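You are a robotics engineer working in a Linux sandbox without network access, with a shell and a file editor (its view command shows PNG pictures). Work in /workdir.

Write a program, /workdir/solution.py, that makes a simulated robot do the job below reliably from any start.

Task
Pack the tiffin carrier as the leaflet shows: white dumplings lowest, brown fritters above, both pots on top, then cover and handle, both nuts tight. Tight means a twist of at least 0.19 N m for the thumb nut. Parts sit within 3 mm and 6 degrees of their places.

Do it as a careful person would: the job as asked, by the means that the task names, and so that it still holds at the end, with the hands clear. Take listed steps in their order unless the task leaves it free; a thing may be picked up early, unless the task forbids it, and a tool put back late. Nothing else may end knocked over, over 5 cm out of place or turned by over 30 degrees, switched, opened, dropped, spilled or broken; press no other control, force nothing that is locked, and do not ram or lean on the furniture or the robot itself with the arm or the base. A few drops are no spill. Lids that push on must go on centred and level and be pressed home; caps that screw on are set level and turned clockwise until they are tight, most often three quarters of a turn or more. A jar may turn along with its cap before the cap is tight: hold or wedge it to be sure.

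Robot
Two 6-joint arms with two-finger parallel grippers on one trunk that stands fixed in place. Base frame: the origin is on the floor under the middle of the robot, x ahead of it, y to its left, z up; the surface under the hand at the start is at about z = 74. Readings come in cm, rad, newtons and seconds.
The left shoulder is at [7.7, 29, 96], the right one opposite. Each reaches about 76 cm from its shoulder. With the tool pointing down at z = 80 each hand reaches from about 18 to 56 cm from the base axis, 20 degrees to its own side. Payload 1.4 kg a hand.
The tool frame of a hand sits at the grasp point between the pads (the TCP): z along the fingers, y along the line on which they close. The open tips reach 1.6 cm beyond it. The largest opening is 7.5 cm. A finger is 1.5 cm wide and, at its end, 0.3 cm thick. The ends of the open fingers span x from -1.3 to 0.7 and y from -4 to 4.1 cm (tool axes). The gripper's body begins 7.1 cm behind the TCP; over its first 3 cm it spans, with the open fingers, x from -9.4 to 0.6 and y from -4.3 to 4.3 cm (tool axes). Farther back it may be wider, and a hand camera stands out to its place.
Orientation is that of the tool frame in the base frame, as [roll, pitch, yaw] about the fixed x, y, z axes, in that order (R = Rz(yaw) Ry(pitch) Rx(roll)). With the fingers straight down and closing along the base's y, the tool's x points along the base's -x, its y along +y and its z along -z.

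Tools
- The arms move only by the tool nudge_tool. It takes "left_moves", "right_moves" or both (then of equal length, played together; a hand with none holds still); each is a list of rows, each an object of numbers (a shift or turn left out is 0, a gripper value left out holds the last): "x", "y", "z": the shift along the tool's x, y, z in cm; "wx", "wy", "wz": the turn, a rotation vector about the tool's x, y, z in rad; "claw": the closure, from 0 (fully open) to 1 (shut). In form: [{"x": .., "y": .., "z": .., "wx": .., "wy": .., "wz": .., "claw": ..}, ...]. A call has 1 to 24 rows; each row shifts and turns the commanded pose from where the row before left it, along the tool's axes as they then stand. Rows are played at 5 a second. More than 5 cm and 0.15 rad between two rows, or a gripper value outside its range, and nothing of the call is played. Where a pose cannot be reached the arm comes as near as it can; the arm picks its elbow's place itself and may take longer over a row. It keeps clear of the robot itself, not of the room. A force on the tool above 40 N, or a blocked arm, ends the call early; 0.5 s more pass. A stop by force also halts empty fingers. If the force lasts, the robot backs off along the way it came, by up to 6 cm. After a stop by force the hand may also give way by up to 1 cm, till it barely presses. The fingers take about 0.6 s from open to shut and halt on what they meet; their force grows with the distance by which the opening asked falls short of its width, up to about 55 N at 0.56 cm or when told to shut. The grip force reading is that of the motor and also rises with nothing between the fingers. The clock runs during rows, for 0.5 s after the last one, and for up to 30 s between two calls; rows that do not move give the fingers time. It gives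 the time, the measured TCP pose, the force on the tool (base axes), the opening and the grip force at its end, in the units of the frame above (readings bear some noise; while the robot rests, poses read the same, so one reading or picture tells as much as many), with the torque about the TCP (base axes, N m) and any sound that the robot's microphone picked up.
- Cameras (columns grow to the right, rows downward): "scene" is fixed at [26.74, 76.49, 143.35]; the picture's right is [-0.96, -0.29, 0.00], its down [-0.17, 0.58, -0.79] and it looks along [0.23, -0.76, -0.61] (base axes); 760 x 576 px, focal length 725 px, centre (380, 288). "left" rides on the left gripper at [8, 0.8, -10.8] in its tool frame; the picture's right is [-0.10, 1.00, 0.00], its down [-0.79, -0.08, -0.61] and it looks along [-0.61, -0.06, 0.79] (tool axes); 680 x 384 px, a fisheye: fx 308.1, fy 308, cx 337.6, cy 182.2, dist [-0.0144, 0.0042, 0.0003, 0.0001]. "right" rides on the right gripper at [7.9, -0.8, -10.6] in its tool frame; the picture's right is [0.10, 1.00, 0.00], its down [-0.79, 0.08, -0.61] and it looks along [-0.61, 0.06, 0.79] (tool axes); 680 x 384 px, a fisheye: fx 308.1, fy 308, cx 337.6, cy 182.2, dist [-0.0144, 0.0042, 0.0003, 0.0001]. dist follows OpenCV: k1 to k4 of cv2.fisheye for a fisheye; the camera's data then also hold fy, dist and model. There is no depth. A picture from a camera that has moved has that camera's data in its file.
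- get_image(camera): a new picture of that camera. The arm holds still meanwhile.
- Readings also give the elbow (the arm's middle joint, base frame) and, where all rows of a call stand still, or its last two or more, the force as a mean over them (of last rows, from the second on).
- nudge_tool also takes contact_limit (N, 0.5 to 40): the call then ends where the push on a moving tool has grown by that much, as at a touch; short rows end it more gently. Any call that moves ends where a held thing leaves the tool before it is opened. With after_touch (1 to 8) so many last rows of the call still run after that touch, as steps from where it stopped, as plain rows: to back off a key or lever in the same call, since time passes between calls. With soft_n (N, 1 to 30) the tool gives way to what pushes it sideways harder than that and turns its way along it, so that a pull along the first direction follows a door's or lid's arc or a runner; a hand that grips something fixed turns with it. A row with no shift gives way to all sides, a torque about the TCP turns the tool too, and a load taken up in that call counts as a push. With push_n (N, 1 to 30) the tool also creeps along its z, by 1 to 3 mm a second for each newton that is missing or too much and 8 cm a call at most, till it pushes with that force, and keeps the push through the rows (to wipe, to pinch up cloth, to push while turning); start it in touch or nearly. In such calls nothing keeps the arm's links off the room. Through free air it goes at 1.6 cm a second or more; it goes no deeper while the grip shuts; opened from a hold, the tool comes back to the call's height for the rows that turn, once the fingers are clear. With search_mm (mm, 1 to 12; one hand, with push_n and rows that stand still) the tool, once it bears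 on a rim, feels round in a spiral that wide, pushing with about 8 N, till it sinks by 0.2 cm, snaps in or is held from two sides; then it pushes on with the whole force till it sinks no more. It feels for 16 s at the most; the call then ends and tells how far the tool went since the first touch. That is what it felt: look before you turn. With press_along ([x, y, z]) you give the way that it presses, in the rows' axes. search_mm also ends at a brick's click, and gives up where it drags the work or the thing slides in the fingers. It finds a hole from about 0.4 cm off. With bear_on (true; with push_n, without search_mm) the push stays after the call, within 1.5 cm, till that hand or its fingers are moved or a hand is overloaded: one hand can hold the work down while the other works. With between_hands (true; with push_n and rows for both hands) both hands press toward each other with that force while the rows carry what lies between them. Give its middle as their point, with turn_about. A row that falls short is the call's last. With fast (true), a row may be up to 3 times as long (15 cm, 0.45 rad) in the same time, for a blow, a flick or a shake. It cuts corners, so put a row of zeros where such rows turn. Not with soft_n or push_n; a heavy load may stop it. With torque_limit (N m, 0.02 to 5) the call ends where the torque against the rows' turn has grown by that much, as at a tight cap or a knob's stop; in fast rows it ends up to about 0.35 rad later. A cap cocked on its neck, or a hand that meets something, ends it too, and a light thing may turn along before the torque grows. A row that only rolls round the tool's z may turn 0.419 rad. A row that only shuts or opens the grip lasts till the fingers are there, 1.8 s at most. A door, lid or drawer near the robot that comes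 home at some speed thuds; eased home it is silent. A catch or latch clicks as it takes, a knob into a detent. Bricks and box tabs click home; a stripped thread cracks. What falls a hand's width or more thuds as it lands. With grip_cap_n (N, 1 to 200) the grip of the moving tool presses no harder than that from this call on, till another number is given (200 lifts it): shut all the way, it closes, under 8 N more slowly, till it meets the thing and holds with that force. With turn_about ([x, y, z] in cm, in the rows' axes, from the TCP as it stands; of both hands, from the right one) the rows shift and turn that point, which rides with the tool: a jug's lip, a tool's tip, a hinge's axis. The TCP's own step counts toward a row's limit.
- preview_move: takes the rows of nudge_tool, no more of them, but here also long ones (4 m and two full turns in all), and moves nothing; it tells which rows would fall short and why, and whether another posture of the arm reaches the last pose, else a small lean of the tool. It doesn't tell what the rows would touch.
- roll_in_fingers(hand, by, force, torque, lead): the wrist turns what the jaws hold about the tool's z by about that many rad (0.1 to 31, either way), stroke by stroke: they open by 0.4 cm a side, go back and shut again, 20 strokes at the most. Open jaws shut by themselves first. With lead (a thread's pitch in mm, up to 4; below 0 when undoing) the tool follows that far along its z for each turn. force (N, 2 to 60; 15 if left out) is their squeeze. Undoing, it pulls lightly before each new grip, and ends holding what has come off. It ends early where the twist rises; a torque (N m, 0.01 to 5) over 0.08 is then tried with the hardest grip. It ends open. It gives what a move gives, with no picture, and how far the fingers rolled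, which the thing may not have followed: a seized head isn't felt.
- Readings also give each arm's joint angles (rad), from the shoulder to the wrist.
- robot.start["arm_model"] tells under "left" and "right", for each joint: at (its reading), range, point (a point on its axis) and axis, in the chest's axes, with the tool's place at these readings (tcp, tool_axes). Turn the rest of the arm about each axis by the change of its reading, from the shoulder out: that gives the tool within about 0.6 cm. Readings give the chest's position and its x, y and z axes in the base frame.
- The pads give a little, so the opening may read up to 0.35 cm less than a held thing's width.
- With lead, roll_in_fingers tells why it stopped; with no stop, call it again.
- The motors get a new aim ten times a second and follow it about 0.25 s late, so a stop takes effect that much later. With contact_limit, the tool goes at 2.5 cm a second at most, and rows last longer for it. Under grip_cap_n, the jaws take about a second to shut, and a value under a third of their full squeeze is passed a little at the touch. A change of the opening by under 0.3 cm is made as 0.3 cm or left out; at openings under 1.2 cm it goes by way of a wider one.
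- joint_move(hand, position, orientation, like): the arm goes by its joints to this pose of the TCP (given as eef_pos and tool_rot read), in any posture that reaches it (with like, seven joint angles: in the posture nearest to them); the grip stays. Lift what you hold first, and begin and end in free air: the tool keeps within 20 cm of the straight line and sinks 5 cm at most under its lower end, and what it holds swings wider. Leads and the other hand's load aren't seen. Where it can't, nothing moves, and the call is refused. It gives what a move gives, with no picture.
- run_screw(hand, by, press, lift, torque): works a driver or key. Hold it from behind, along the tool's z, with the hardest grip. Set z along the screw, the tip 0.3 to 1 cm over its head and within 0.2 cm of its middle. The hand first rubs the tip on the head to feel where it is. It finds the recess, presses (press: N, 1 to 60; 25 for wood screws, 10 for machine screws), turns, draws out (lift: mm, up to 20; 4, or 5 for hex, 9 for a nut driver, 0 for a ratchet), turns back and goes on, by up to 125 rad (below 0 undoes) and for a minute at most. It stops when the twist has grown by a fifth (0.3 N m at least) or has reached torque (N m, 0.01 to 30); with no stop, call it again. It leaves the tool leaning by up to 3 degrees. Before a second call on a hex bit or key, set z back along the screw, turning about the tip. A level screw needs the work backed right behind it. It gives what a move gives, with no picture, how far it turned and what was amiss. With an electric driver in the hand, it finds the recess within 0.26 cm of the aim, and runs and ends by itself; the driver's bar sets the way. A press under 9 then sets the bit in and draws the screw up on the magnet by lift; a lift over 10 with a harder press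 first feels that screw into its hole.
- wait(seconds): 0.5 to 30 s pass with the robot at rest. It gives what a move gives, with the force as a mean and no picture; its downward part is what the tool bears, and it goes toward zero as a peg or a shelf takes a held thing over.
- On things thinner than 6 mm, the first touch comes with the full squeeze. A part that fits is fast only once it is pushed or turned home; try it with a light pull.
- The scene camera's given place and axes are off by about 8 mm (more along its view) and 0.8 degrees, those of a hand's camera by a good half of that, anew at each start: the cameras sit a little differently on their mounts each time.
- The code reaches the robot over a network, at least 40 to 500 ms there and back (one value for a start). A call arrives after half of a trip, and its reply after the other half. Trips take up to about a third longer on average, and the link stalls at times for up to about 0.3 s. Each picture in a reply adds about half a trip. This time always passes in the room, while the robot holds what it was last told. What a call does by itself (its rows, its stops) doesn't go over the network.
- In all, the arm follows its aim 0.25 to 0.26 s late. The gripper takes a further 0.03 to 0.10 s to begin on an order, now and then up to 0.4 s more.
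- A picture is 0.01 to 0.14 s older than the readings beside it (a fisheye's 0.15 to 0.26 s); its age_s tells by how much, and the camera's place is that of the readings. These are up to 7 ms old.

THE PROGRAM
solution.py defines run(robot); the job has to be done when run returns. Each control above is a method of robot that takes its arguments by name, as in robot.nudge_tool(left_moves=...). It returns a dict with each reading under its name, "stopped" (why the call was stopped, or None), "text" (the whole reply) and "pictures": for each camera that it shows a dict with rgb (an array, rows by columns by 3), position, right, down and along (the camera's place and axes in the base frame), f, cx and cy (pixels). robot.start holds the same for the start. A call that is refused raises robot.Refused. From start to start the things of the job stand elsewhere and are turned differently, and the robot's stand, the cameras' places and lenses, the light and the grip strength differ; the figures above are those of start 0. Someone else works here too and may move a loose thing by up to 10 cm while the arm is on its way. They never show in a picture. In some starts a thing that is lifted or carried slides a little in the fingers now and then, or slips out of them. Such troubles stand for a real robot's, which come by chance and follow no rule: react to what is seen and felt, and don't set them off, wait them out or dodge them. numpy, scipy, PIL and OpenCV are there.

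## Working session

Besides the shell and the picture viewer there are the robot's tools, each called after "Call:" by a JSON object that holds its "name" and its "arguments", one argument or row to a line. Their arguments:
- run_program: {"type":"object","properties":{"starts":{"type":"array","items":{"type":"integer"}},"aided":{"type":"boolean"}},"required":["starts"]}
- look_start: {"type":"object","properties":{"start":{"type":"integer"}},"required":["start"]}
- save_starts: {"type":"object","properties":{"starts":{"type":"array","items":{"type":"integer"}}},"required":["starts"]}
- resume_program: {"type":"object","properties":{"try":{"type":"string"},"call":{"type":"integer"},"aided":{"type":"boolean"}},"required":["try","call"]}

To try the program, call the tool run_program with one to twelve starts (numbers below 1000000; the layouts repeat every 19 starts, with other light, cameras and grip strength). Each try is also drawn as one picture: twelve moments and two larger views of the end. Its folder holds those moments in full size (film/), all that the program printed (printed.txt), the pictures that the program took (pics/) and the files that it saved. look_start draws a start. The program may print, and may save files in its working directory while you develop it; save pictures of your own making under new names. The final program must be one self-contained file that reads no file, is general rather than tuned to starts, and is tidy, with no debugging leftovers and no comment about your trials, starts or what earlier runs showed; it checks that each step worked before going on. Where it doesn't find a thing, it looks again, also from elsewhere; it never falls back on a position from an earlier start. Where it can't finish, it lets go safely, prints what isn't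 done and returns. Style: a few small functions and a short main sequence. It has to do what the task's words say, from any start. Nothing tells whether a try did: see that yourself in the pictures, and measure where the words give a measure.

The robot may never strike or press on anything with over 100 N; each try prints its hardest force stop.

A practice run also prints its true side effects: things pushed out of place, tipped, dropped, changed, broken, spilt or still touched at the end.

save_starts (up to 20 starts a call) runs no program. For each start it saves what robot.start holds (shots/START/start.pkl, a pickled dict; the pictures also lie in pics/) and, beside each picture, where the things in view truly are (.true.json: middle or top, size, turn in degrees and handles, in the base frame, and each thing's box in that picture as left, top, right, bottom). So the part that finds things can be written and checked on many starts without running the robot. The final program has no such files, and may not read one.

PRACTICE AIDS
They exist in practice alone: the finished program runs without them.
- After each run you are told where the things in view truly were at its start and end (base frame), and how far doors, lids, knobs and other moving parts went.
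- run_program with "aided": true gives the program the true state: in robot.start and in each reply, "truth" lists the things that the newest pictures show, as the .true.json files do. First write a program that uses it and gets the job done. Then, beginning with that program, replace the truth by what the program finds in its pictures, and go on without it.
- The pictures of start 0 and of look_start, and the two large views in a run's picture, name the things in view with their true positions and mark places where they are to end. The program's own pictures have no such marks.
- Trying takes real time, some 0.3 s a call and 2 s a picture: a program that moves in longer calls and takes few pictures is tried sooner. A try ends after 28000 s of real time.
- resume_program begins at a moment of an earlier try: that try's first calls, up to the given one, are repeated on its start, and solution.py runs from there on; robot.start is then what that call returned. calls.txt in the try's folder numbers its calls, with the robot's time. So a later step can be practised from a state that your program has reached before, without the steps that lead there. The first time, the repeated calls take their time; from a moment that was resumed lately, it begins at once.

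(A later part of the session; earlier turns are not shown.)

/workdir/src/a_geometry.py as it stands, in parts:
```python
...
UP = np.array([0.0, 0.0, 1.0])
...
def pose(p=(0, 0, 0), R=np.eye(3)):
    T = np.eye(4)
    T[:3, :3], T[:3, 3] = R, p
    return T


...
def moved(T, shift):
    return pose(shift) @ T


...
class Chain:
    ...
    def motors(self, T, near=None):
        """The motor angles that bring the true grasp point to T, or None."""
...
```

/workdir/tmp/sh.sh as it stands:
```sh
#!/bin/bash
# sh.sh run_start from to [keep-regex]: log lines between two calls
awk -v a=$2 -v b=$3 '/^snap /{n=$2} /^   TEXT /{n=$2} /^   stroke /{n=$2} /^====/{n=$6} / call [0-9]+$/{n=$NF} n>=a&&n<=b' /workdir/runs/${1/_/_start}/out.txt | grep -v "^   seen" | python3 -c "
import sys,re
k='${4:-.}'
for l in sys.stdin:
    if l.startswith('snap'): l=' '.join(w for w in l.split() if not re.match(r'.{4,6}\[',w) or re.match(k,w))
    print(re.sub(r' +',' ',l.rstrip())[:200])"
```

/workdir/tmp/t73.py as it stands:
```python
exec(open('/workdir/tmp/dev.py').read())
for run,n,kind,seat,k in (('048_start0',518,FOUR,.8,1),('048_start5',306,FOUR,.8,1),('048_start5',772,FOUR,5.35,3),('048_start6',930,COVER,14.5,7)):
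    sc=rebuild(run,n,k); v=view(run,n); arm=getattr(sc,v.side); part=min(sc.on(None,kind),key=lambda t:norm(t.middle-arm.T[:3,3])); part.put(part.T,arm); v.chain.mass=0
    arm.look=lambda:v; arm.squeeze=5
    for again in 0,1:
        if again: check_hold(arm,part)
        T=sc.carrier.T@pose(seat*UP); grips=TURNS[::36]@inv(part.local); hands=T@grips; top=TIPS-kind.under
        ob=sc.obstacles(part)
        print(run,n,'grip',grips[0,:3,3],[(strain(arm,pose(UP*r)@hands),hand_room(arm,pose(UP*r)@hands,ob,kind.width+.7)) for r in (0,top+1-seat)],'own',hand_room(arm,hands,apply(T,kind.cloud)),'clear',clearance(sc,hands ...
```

```bash
cd /workdir; cat >> tmp/t73.py <<'E'
    H=pose(UP*(top+1-seat))@hands[0]; q=arm.chain.motors(H); q2=arm.chain.motors(moved(H,3.8*UP)); print('   q',np.degrees(q).round(),None if q2 is None else np.degrees(q2).round())
print(np.degrees(arm.chain.limits).round().tolist())
E
python3 tmp/t73.py | grep -v "grip\|hold"; for a in "048_10 185 205" "048_10 618 640" "048_2 235 255" "048_2 345 365" "048_9 160 182" "048_9 285 303" "048_5 520 540" "048_8 372 390"; do echo "-- $a"; bash tmp/sh.sh $a 'zzz' | grep -A3 "^snap.* pick" | tail -4|cut -c1-100; set -- $a; n=$(grep -o "TEXT [0-9]* stopped.*left the tool" runs/${1/_/_start}/out.txt | awk -v a=$2 -v b=$3 '$2>=a&&$2<=b{print $2}'); grep -E "^($((n-2))|$((n-1))|$n) " runs/${1/_/_start}/trace.txt | sed 's/lag.*F/F/' | cut -c1-130; done
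```

```text
-- 048_10 185 205
snap 196 306.9 pick r [ 47.1 -19.5 82.9] 5.03
 refit dumpling [ 48.57 -19.49 74.79] by [-0.23 0.03 0.09 -0. -0. 0. ] 1.0
 TEXT 202 stopped in row 1 (right hand): the held thing left the tool; the commanded pose is now the
 from fill/bring/pick/line/play/send call 202
200 311.2 send/play/line r 1 [ 48.36 -19.16  77.74] F [3.5, 1.7, -0.6] M [-0.06, 0.14, 0.0] w 5.03 0.1
201 313.2 send/shut/pick r 1 [ 48.32 -19.06  77.65] F [-2.7, -0.4, 1.1] M [0.04, -0.05, 0.05] w 2.89 6.4
202 314.3 send/play/line r 3 [ 48.33 -19.17  77.67] F [0.4, -0.4, -0.5] M [0.0, -0.02, 0.02] w 2.85 5.3
-- 048_10 618 640
snap 628 892.6 pick r [39. -9.1 82.6] 5.0
 refit fritter [39.89 -7.59 74.78] by [-0.08 -0.22 0.11 0. -0. 0. ] 0.88
 TEXT 636 stopped in row 2 (right hand): the held thing left the tool; the commanded pose is now the
 from fill/bring/pick/line/play/send call 636
634 898.4 send/play/line r 1 [39.59 -7.07 77.88] F [0.4, 0.3, 1.9] M [-0.04, 0.04, 0.0] w 5.0 0.0
635 900.2 send/shut/pick r 1 [39.62 -7.05 77.91] F [-1.0, 0.1, 1.6] M [-0.02, -0.02, -0.04] w 3.15 1.9
636 901.6 send/play/line r 3 [39.27 -7.31 78.77] F [-0.8, -0.3, 0.3] M [0.0, 0.0, 0.02] w 2.81 5.0
-- 048_2 235 255
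snap 242 426.2 pick r [36.2 -8.7 83.2] 5.02
 refit dumpling [36.54 -7.99 74.82] by [-0.08 -0.06 0.15 0. -0. 0. ] 0.85
 TEXT 251 stopped in row 1 (right hand): the held thing left the tool; the commanded pose is now the
 from fill/bring/pick/shut/send call 251
249 433.8 send/play/line r 1 [36.8  -7.52 77.7 ] F [-2.3, -0.3, 0.2] M [0.01, -0.02, -0.01] w 5.02 0.0
250 434.7 send/play/line r 1 [36.92 -7.46 77.66] F [-1.2, 0.8, 2.0] M [0.02, 0.02, -0.02] w 5.02 0.0
251 437.7 send/shut/pick r 1 [36.87 -7.4  77.64] F [-1.3, -0.7, 1.4] M [0.0, 0.04, 0.03] w 2.74 6.3
-- 048_2 345 365
snap 353 606.2 pick r [35.5 -2.7 82.8] 4.98
 refit dumpling [36.12 -1.27 74.82] by [-0.12 -0.29 0.09 0. -0. 0. ] 0.85
 TEXT 361 stopped in row 3 (right hand): the held thing left the tool; the commanded pose is now the
 from fill/bring/pick/line/play/send call 361
359 613.0 send/play/line r 1 [36.2  -0.89 77.61] F [-0.3, -0.7, 0.1] M [-0.02, 0.02, 0.01] w 4.98 0.1
360 614.9 send/shut/pick r 1 [36.22 -0.91 77.56] F [-0.3, 0.1, 1.0] M [-0.01, 0.03, 0.02] w 3.14 2.1
361 616.6 send/play/line r 3 [35.93 -1.09 79.8 ] F [1.3, -0.4, 0.7] M [0.02, 0.02, -0.01] w 2.81 6.4
-- 048_9 160 182
snap 171 283.7 pick r [ 43.1 -21.5 83.1] 4.98
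 refit dumpling [ 43.94 -20.84 74.84] by [-0.27 -0.14 0.18 0. -0. 0. ] 0.92
 TEXT 179 stopped in row 2 (right hand): the held thing left the tool; the commanded pose is now the
 from fill/bring/pick/line/play/send call 179
177 290.1 send/play/line r 1 [ 44.78 -20.87  77.41] F [-1.1, -0.8, 0.8] M [0.02, 0.02, 0.06] w 4.98 0.0
178 292.0 send/shut/pick r 1 [ 44.82 -20.97  77.4 ] F [0.5, 0.0, -0.5] M [-0.05, -0.01, -0.03] w 3.15 1.6
179 293.6 send/play/line r 3 [ 44.53 -21.07  78.64] F [0.3, 0.0, 0.5] M [-0.01, -0.03, 0.02] w 2.82 5.2
-- 048_9 285 303
snap 293 476.0 pick r [ 45.3 -38.5 83.6] 4.98
 refit dumpling [ 46.61 -38.97 75.38] by [-0.19 0.16 -0.19 -0. -0. -0. ] 1.0
 TEXT 301 stopped in row 3 (right hand): the held thing left the tool; the commanded pose is now the
 from fill/bring/pick/line/play/send call 301
299 482.4 send/play/line r 1 [ 47.13 -39.4   78.22] F [-1.2, 1.0, 1.2] M [-0.01, 0.01, -0.02] w 4.98 0.1
300 484.3 send/shut/pick r 1 [ 47.26 -39.47  78.23] F [0.8, 0.9, 0.7] M [0.03, 0.09, 0.0] w 3.12 2.1
301 485.9 send/play/line r 3 [ 47.07 -39.41  80.48] F [0.4, -0.3, 0.6] M [-0.01, 0.02, 0.0] w 2.79 6.4
-- 048_5 520 540
snap 534 928.6 pick r [ 40.5 -19.6 83. ] 4.99
 refit dumpling [ 41.68 -19.31 74.75] by [-0.19 0.07 0.03 -0. -0. 0. ] 0.85
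 TEXT 539 stopped in row 1 (right hand): the held thing left the tool; the commanded pose is now the
 from fill/bring/pick/shut/send call 539
537 932.6 send/play/line r 1 [ 42.41 -18.64  78.1 ] F [2.4, 0.2, 2.1] M [0.04, 0.15, 0.04] w 4.99 0.1
538 933.6 send/play/line r 1 [ 42.46 -18.71  77.42] F [-1.5, -0.8, 1.8] M [-0.04, 0.04, 0.0] w 4.99 0.1
539 936.9 send/shut/pick r 1 [ 42.45 -18.63  77.44] F [0.4, -0.2, -0.3] M [-0.05, 0.01, 0.03] w 2.81 5.9
-- 048_8 372 390
snap 379 534.6 pick r [ 49.1 -12.2 82.6] 4.96
 refit dumpling [ 50.99 -11.97 74.72] by [-0.16 -0.05 -0.01 0. -0. 0. ] 0.85
 TEXT 388 stopped in row 3 (right hand): the held thing left the tool; the commanded pose is now the
 from fill/bring/pick/line/play/send call 388
386 540.7 send/play/line r 1 [ 52.4  -11.29  78.12] F [-0.4, -1.1, -0.2] M [0.01, -0.06, -0.07] w 4.96 0.0
387 542.8 send/shut/pick r 1 [ 52.53 -11.22  78.22] F [2.0, 0.8, 1.1] M [-0.08, 0.11, -0.03] w 3.16 2.3
388 544.4 send/play/line r 3 [ 52.32 -11.32  81.4 ] F [-1.1, -0.2, -0.1] M [-0.01, -0.02, 0.01] w 2.84 4.7AttributeError: 'NoneType' object has no attribute 'degrees'

The above exception was the direct cause of the following exception:

Traceback (most recent call last):
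  File "/workdir/tmp/t73.py", line 10, in <module>
    H=pose(UP*(top+1-seat))@hands[0]; q=arm.chain.motors(H); q2=arm.chain.motors(moved(H,3.8*UP)); print('   q',np.degrees(q).round(),None if q2 is None else np.degrees(q2).round())
                                                                                                                ~~~~~~~~~~^^^
TypeError: loop of ufunc does not support argument 0 of type NoneType which has no callable degrees method
```

```bash
cd /workdir; wc -l src/*.py; cat src/a_geometry.py src/d_arm.py
```

```text
   249 src/a_geometry.py
   216 src/b_edges.py
   116 src/c_calib.py
   145 src/d_arm.py
   266 src/e_plan.py
   180 src/f_find.py
   416 src/g_act.py
   215 src/h_pack.py
   183 src/i_nuts.py
    66 src/m_main.py
    71 src/z_exp.py
  2123 total
"""Packs the three-tier tiffin carrier. Lengths are in cm, in the robot's base frame."""
from collections import Counter
from contextlib import suppress
from functools import reduce
from itertools import product

import cv2
import numpy as np
from scipy.spatial import cKDTree
from scipy.spatial.transform import Rotation

UP = np.array([0.0, 0.0, 1.0])
ROD = 8.4                       # from the carrier's middle to each rod
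BAR = np.array([0, 0, 4.77])    # the middle of the handle's bar


# ---------------------------------------------------------------- geometry

def rot(v):
    return cv2.Rodrigues(np.asarray(v, float))[0]


def rotvec(R):
    return Rotation.from_matrix(R).as_rotvec()


def norm(v):
    return np.linalg.norm(v, axis=-1)


def unit(v):
    return np.asarray(v, float) / (norm(v)[..., None] + 1e-12)


def pose(p=(0, 0, 0), R=np.eye(3)):
    T = np.eye(4)
    T[:3, :3], T[:3, 3] = R, p
    return T


def inv(T):
    return pose(-T[:3, :3].T @ T[:3, 3], T[:3, :3].T)


def apply(T, p):
    return np.asarray(p, float) @ T[:3, :3].T + T[:3, 3]


def step(x):
    """The pose that a shift and a rotation vector stand for."""
    return pose(x[:3], rot(x[3:]))


def twist(T):
    return np.r_[T[:3, 3], rotvec(T[:3, :3])]


def moved(T, shift):
    return pose(shift) @ T


def squared_up(M):
    u, _, vt = np.linalg.svd(M)
    return u @ vt


def yawed(degrees):
    return rot(UP * np.radians(degrees))


def toward(degrees):
    return yawed(degrees)[:, 0]


def bearing(v):
    return np.degrees(np.arctan2(v[1], v[0]))


def wrap(degrees, period=360):
    return (degrees + period / 2) % period - period / 2


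def tilt(T):
    return np.degrees(np.arccos(np.clip(T[2, 2], -1, 1)))


def aim(heading, lean, roll=0.0):
    """Tool axes: the fingers lean from straight down toward a heading and are then rolled."""
    return yawed(heading) @ rot([0, -np.radians(lean), 0]) @ np.diag([-1.0, 1, -1]) @ yawed(roll)


class Chain:
    """An arm's kinematics, with the errors that lie between its motors and its hand."""

    JOINTS = [0, 1, 3, 4, 5, 6]
    FLEX = np.radians([0.04, 0.04, 0.04, 0.4, 0.4, 0.4])    # per N m
    PLAY = np.radians(0.1)
    STIFFNESS = np.array([80, 80, 80, 10, 10, 10.0])        # of the motors, N m per rad
    STRETCHED = np.radians(30)                              # the least bend of the elbow
    TIP = np.array([0.03, 0.05, -0.2])                      # the pads' middle in the tool frame

    def __init__(self, start, side):
        model = start["arm_model"][side]
        chest = pose(start["chest position"], squared_up(np.array(start["chest axes"]).T))
        self.at = np.array(model["at"])[self.JOINTS]
        self.limits = np.array(model["range"])[self.JOINTS]
        self.points = apply(chest, np.array(model["point"])[self.JOINTS])
        self.axes = unit(np.array(model["axis"])[self.JOINTS] @ chest[:3, :3].T)
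        self.home = chest @ pose(model["tcp"], squared_up(np.array(model["tool_axes"]).T))
        self.base = self.points[0]
        self.camera = inv(read_pose(start, side)) @ camera_pose(start["pictures"][side])
        self.errors = np.zeros(15)      # joint offsets, shift of the base, camera mount
        self.level = np.eye(4)          # sets the arm's own frame upright on the table
        self.white = np.full(3, 200.0)  # the colour of paper in its camera
        self.mass, self.centre = 0.0, np.zeros(3)   # of the load: kg, and its place in the tool frame

    def links(self, q):
        """The tool's pose, and a point on each joint's axis and its direction."""
        R, t, points, axes = np.eye(3), np.zeros(3), [], []
        for p, a, angle in zip(self.points, self.axes, q - self.at):
            points.append(R @ p + t)
            axes.append(R @ a)
            R = R @ rot(a * angle)
            t = points[-1] - R @ p
        return pose(t, R) @ self.home, np.array(points), np.array(axes)

    def fk(self, q):
        return self.links(q)[0]

    def ik(self, T, q=None):
        """The motor angles at which the tool reads T, or None."""
        if q is None:
            swing = np.radians(bearing(T[:3, 3] - self.base)) * self.axes[0][2]
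            q = np.array([swing, 0.7, 1.2, 0.5, 1.57, 0.0])
        weight = np.array([1, 1, 1, 20, 20, 20.0])
        for _ in range(30):
            now, points, axes = self.links(q)
            miss = weight * np.r_[T[:3, 3] - now[:3, 3], rotvec(T[:3, :3] @ now[:3, :3].T)]
            if np.abs(miss).max() < 0.003:
                return q
            J = np.c_[np.cross(axes, now[:3, 3] - points), axes].T * weight[:, None]
            change = np.linalg.solve(J.T @ J + 0.05 * np.eye(6), J.T @ miss)
            q = np.clip(q + change / max(1, np.abs(change).max() / 0.5), *self.limits.T)
        return None

    @staticmethod
    def torque(links, mass, place, last=5):
        """The torque of a weight on each joint."""
        return -0.0981 * mass * (np.cross(place - links[1], UP) * links[2]).sum(1) * (np.arange(6) <= last)

    def sag(self, q):
        """How far the arm's weight and its load bend each joint beyond its motor."""
        T, points, _ = links = self.links(q)
        weights = [(1.2, points[1:3].mean(0), 1), (1.0, points[2:4].mean(0), 2), (0.5, points[4], 3),
                   (0.9, apply(T, [-4, 0, -12])), (self.mass, apply(T, self.centre))]
        torque = sum(self.torque(links, *weight) for weight in weights)
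        return self.FLEX * torque + self.PLAY * np.tanh(torque / 0.02)

    def droop(self, q, mass=None):
        """How far the load, or another mass in its place, turns each motor from its command."""
        links = self.links(q)
        return self.torque(links, self.mass if mass is None else mass, apply(links[0], self.centre)) / self.STIFFNESS

    def flange(self, bent):
        return self.level @ moved(self.fk(bent + self.errors[:6]), self.errors[6:9])

    def hand(self, bent):
        """The true pose of the grasp point at these link angles."""
        return self.flange(bent) @ pose(Chain.TIP)

    def eye(self, bent):
        """The true pose of the hand's camera, and how it follows the joints and the errors."""
        T, points, axes = self.links(bent + self.errors[:6])
        T = T @ self.camera @ step(self.errors[9:])
        R = T[:3, :3]
        joints = np.c_[np.cross(axes, T[:3, 3] - points) @ R, axes @ R].T
        return self.level @ moved(T, self.errors[6:9]), np.c_[joints, np.r_[R.T, np.zeros((3, 3))], np.eye(6)]

    def motors(self, T, near=None):
        """The motor angles that bring the true grasp point to T, or None."""
        q = self.ik(moved(inv(self.level) @ T @ pose(-Chain.TIP), -self.errors[6:9]),
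                    None if near is None else near + self.errors[:6])
        if q is None:
            return None
        q = q - self.errors[:6]
        q = q - self.sag(q)
        return q if q[2] > self.STRETCHED and np.all((q > self.limits[:, 0]) & (q < self.limits[:, 1])) else None


def read_pose(reply, side):
    return pose(reply[side + "_eef_pos"], Rotation.from_euler("xyz", reply[side + "_tool_rot"]).as_matrix())


def camera_pose(picture):
    return pose(picture["position"], squared_up(np.array([picture[k] for k in ("right", "down", "along")]).T))


class View:
    """A picture of a hand's fisheye camera, and where it was taken from."""

    def __init__(self, picture, chain, bent, opening):
        self.rgb, self.chain, self.bent, self.opening = picture["rgb"], chain, bent, opening
        self.f, self.centre, self.k = picture["f"], np.array([picture["cx"], picture["cy"]]), picture["dist"]
        self.slack = np.zeros(6)
        self.update()
        self.mask = self.clear()
        lab = cv2.cvtColor(cv2.GaussianBlur(self.rgb.astype(np.float32) / 255, (0, 0), 0.6), cv2.COLOR_RGB2Lab)
        self.tones = np.dstack([lab[..., 0], 1.5 * cv2.GaussianBlur(lab[..., 1:], (0, 0), 0.6)])

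    def update(self):
        self.T, self.jacobian = self.chain.eye(self.bent + self.slack)
        self.hand = self.chain.hand(self.bent + self.slack)

    def bend(self, angle):
        k, s = self.k, angle * angle
        return angle * (1 + s * (k[0] + s * (k[1] + s * (k[2] + s * k[3]))))

    def lens(self, p):
        r = np.hypot(p[..., 0], p[..., 1]) + 1e-9
        return self.centre + p[..., :2] * (self.f * self.bend(np.arctan2(r, p[..., 2])) / r)[..., None]

    def pixel(self, p):
        return self.lens(apply(inv(self.T), p))

    def ray(self, pixel):
        d = (np.asarray(pixel, float) - self.centre) / self.f
        r = norm(d) + 1e-9
        angle = r
        for _ in range(4):
            angle = angle + r - self.bend(angle)
        d = np.concatenate([d * (np.sin(angle) / r)[..., None], np.cos(angle)[..., None]], -1)
        return d @ self.T[:3, :3].T

    def on_level(self, pixel, z):
        d = self.ray(pixel)
        return self.T[:3, 3] + d * ((z - self.T[2, 3]) / d[..., 2])[..., None]

    def clear(self):
        """Mask of the pixels that show the room, not the hand."""
        mask = np.zeros(self.rgb.shape[:2], np.uint8)
        cv2.circle(mask, tuple(self.centre.round().astype(int)), int(1.07 * self.f), 1, -1)
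        y = self.opening / 2
        solids = [[(0.7, s * (y - 0.1), 1.7), (0.7, s * (y + 0.4), 1.7), (-0.6, s * (y - 0.1), 1.7),
                   (0.7, s * (y + 2.3), -3.6), (0.7, s * (y + 2.3), -8), (-8, s * (y - 0.1), -8)] for s in (1, -1)]
        solids.append([(x, y, z) for x in (0.7, -2) for y in (-4.6, 0, 4.6) for z in (-4.8, -12)])
        for solid in solids:
            corners = self.pixel(apply(self.hand, solid))
            cv2.fillConvexPoly(mask, cv2.convexHull(corners.round().astype(np.int32)), 0)
        return mask


# ---------------------------------------------------------------- moving an arm

class Trouble(Exception):
    """A step did not work; it may be tried again."""


def between(A, B, share):
    return A @ step(twist(inv(A) @ B) * share)


class Arm:
    """An arm that is moved by the true pose of its grasp point."""

    def __init__(self, robot, side):
        self.robot, self.side, self.chain = robot, side, Chain(robot.start, side)
        self.swing = self.chain.at[0]
        self.take(robot.start)
        self.aimed, self.balks = self.q, []     # its command, and places where it fell short

    def take(self, reply):
        angles = np.array(reply[self.side + "_joint angles"])[Chain.JOINTS]
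        q = self.chain.ik(read_pose(reply, self.side), angles)
        self.q = angles if q is None else q
        self.swing = np.clip(self.swing, self.q[0] - Chain.PLAY, self.q[0] + Chain.PLAY)
        self.width, self.squeeze = reply[self.side + "_gripper_width"], reply[self.side + "_finger_force"]
        self.reply = reply  #D

    @property
    def bent(self):
        return np.r_[self.swing, (self.q + self.chain.sag(self.q))[1:]]

    @property
    def T(self):
        return self.chain.hand(self.bent)

    @property
    def lag(self):
        """How far the motors trail their command, by friction or by what the hand touches."""
        return self.aimed + self.chain.droop(self.q) - self.q

    def heading(self, p):
        return bearing(p - self.chain.base)

    def at(self, p, lean, turn=0, roll=0):
        return pose(p, aim(self.heading(p) + turn, lean, roll))

    def motors(self, T, near=None):
        """The motor angles for a pose, which is drawn in if it lies just beyond the arm's reach."""
        for back in (0, 0.4, 0.8, 1.4, 2, 3, 4.5):
            q = self.chain.motors(moved(T, -back * toward(self.heading(T[:3, 3]))), near)
            if q is not None:
                return q
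        raise Trouble(f"the {self.side} arm does not reach {T[:3, 3].round(1)}")

    def send(self, rows, **options):
        reply = self.robot.nudge_tool(**{self.side + "_moves": rows}, **options)
        self.take(reply)
        if reply["stopped"]:
            self.aimed = self.q
            raise Trouble(reply["stopped"])
        if "out of reach" in reply["text"]:
            self.aimed = self.q - self.chain.droop(self.q)
            self.balks.append(self.T[:3, 3])
            self.anchor()
            raise Trouble(f"the {self.side} arm fell short")

    def play(self, angles, pace, **options):
        """Commands motor angles one after the other, with straight rows between them."""
        command, rows = self.chain.fk(self.aimed), []
        for A, B in zip([self.aimed] + angles, angles):
            A, B = self.chain.fk(A), self.chain.fk(B)
            way = twist(inv(A) @ B)
            n = int(max(norm(way[:3]) / pace, norm(way[3:]) / 0.14)) + 1
            for k in range(1, n + 1):
                row = twist(inv(command) @ between(A, B, k / n))
                row = np.r_[row[:3].round(2), row[3:].round(4)]
                command = command @ step(row)
                rows.append(dict(zip(("x", "y", "z", "wx", "wy", "wz"), row.tolist())))
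        self.aimed = angles[-1]
        for k in range(0, len(rows), 24):
            self.send(rows[k:k + 24], **options)

    def go(self, T, pace=4.5):
        """Swings to a pose by the joints, eased in and out."""
        q = self.motors(T)
        fine = np.linspace(self.aimed, q - self.chain.droop(q), 13)
        poses = [self.chain.fk(q) for q in fine]
        steps = np.array([twist(inv(A) @ B) for A, B in zip(poses, poses[1:])])
        way = np.r_[0, np.cumsum(np.maximum(norm(steps[:, :3]) / pace, norm(steps[:, 3:]) / 0.135) + 1e-6)]
        shares = np.linspace(0, 1, int(1.35 * way[-1]) + 4)[1:]
        shares = way[-1] * (0.4 * shares + 0.3 * (1 - np.cos(np.pi * shares)))
        self.play(list(np.array([np.interp(shares, way, q) for q in fine.T]).T), 4.8)

    def anchor(self):
        """Gives the command once more as a whole pose, since rows only add to it and their errors pile up."""
        T = self.chain.fk(self.aimed)
        with suppress(self.robot.Refused):
            self.take(self.robot.joint_move(hand=self.side, position=T[:3, 3].tolist(),
                                            orientation=Rotation.from_matrix(T[:3, :3]).as_euler("xyz").tolist(),
                                            like=np.insert(self.aimed, 2, 0).tolist()))

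    def line(self, *stops, lag=0, pace=1.5, **options):
        """Moves through poses in straight lines, with the command ahead by a lag."""
        offset = self.q - self.bent + self.chain.sag(self.bent)
        angles = [self.motors(T, self.q) + offset for T in stops]
        self.play([q - self.chain.droop(q) + lag for q in angles], pace, **options)

    def settle(self, T, within=0.08, tries=5, play=0.15):
        """Works off what friction leaves between the hand and T; the height may be off by some play."""
        for _ in range(tries):
            goal = moved(T, UP * np.clip(self.T[2, 3] - T[2, 3], -play, play))
            miss = twist(inv(self.T) @ goal)
            if max(norm(miss[:3]), 8 * norm(miss[3:])) < within:
                break
            self.line(goal, lag=np.clip(self.lag, -0.025, 0.025))

    def bear(self, mass, centre=np.zeros(3)):
        """Takes up a load, or gives it off, where the hand is."""
        change, self.chain.mass, self.chain.centre = abs(mass - self.chain.mass), mass, centre
        if change > 0.03:
            self.play([self.q - self.chain.droop(self.q)], 0.8)

    def push(self, force):
        """The lag with which the hand presses straight down on its load."""
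        return self.chain.droop(self.q, force / 9.81)

    def open(self, width):
        self.send([{"claw": float(np.clip(1 - width / 7.5, 0, 1))}])

    def shut(self, force, width=0.0):
        self.send([{"claw": 1 - width / 7.5}], grip_cap_n=force)

    def rest(self):
        for _ in range(4):
            before = self.q
            self.take(self.robot.wait(seconds=0.5))
            if abs(self.q - before).max() < 0.002:
                break

    def look(self):
        self.rest()
        picture = self.robot.get_image(camera=self.side)["pictures"][self.side]
        return View(picture, self.chain, self.bent, self.width)
```

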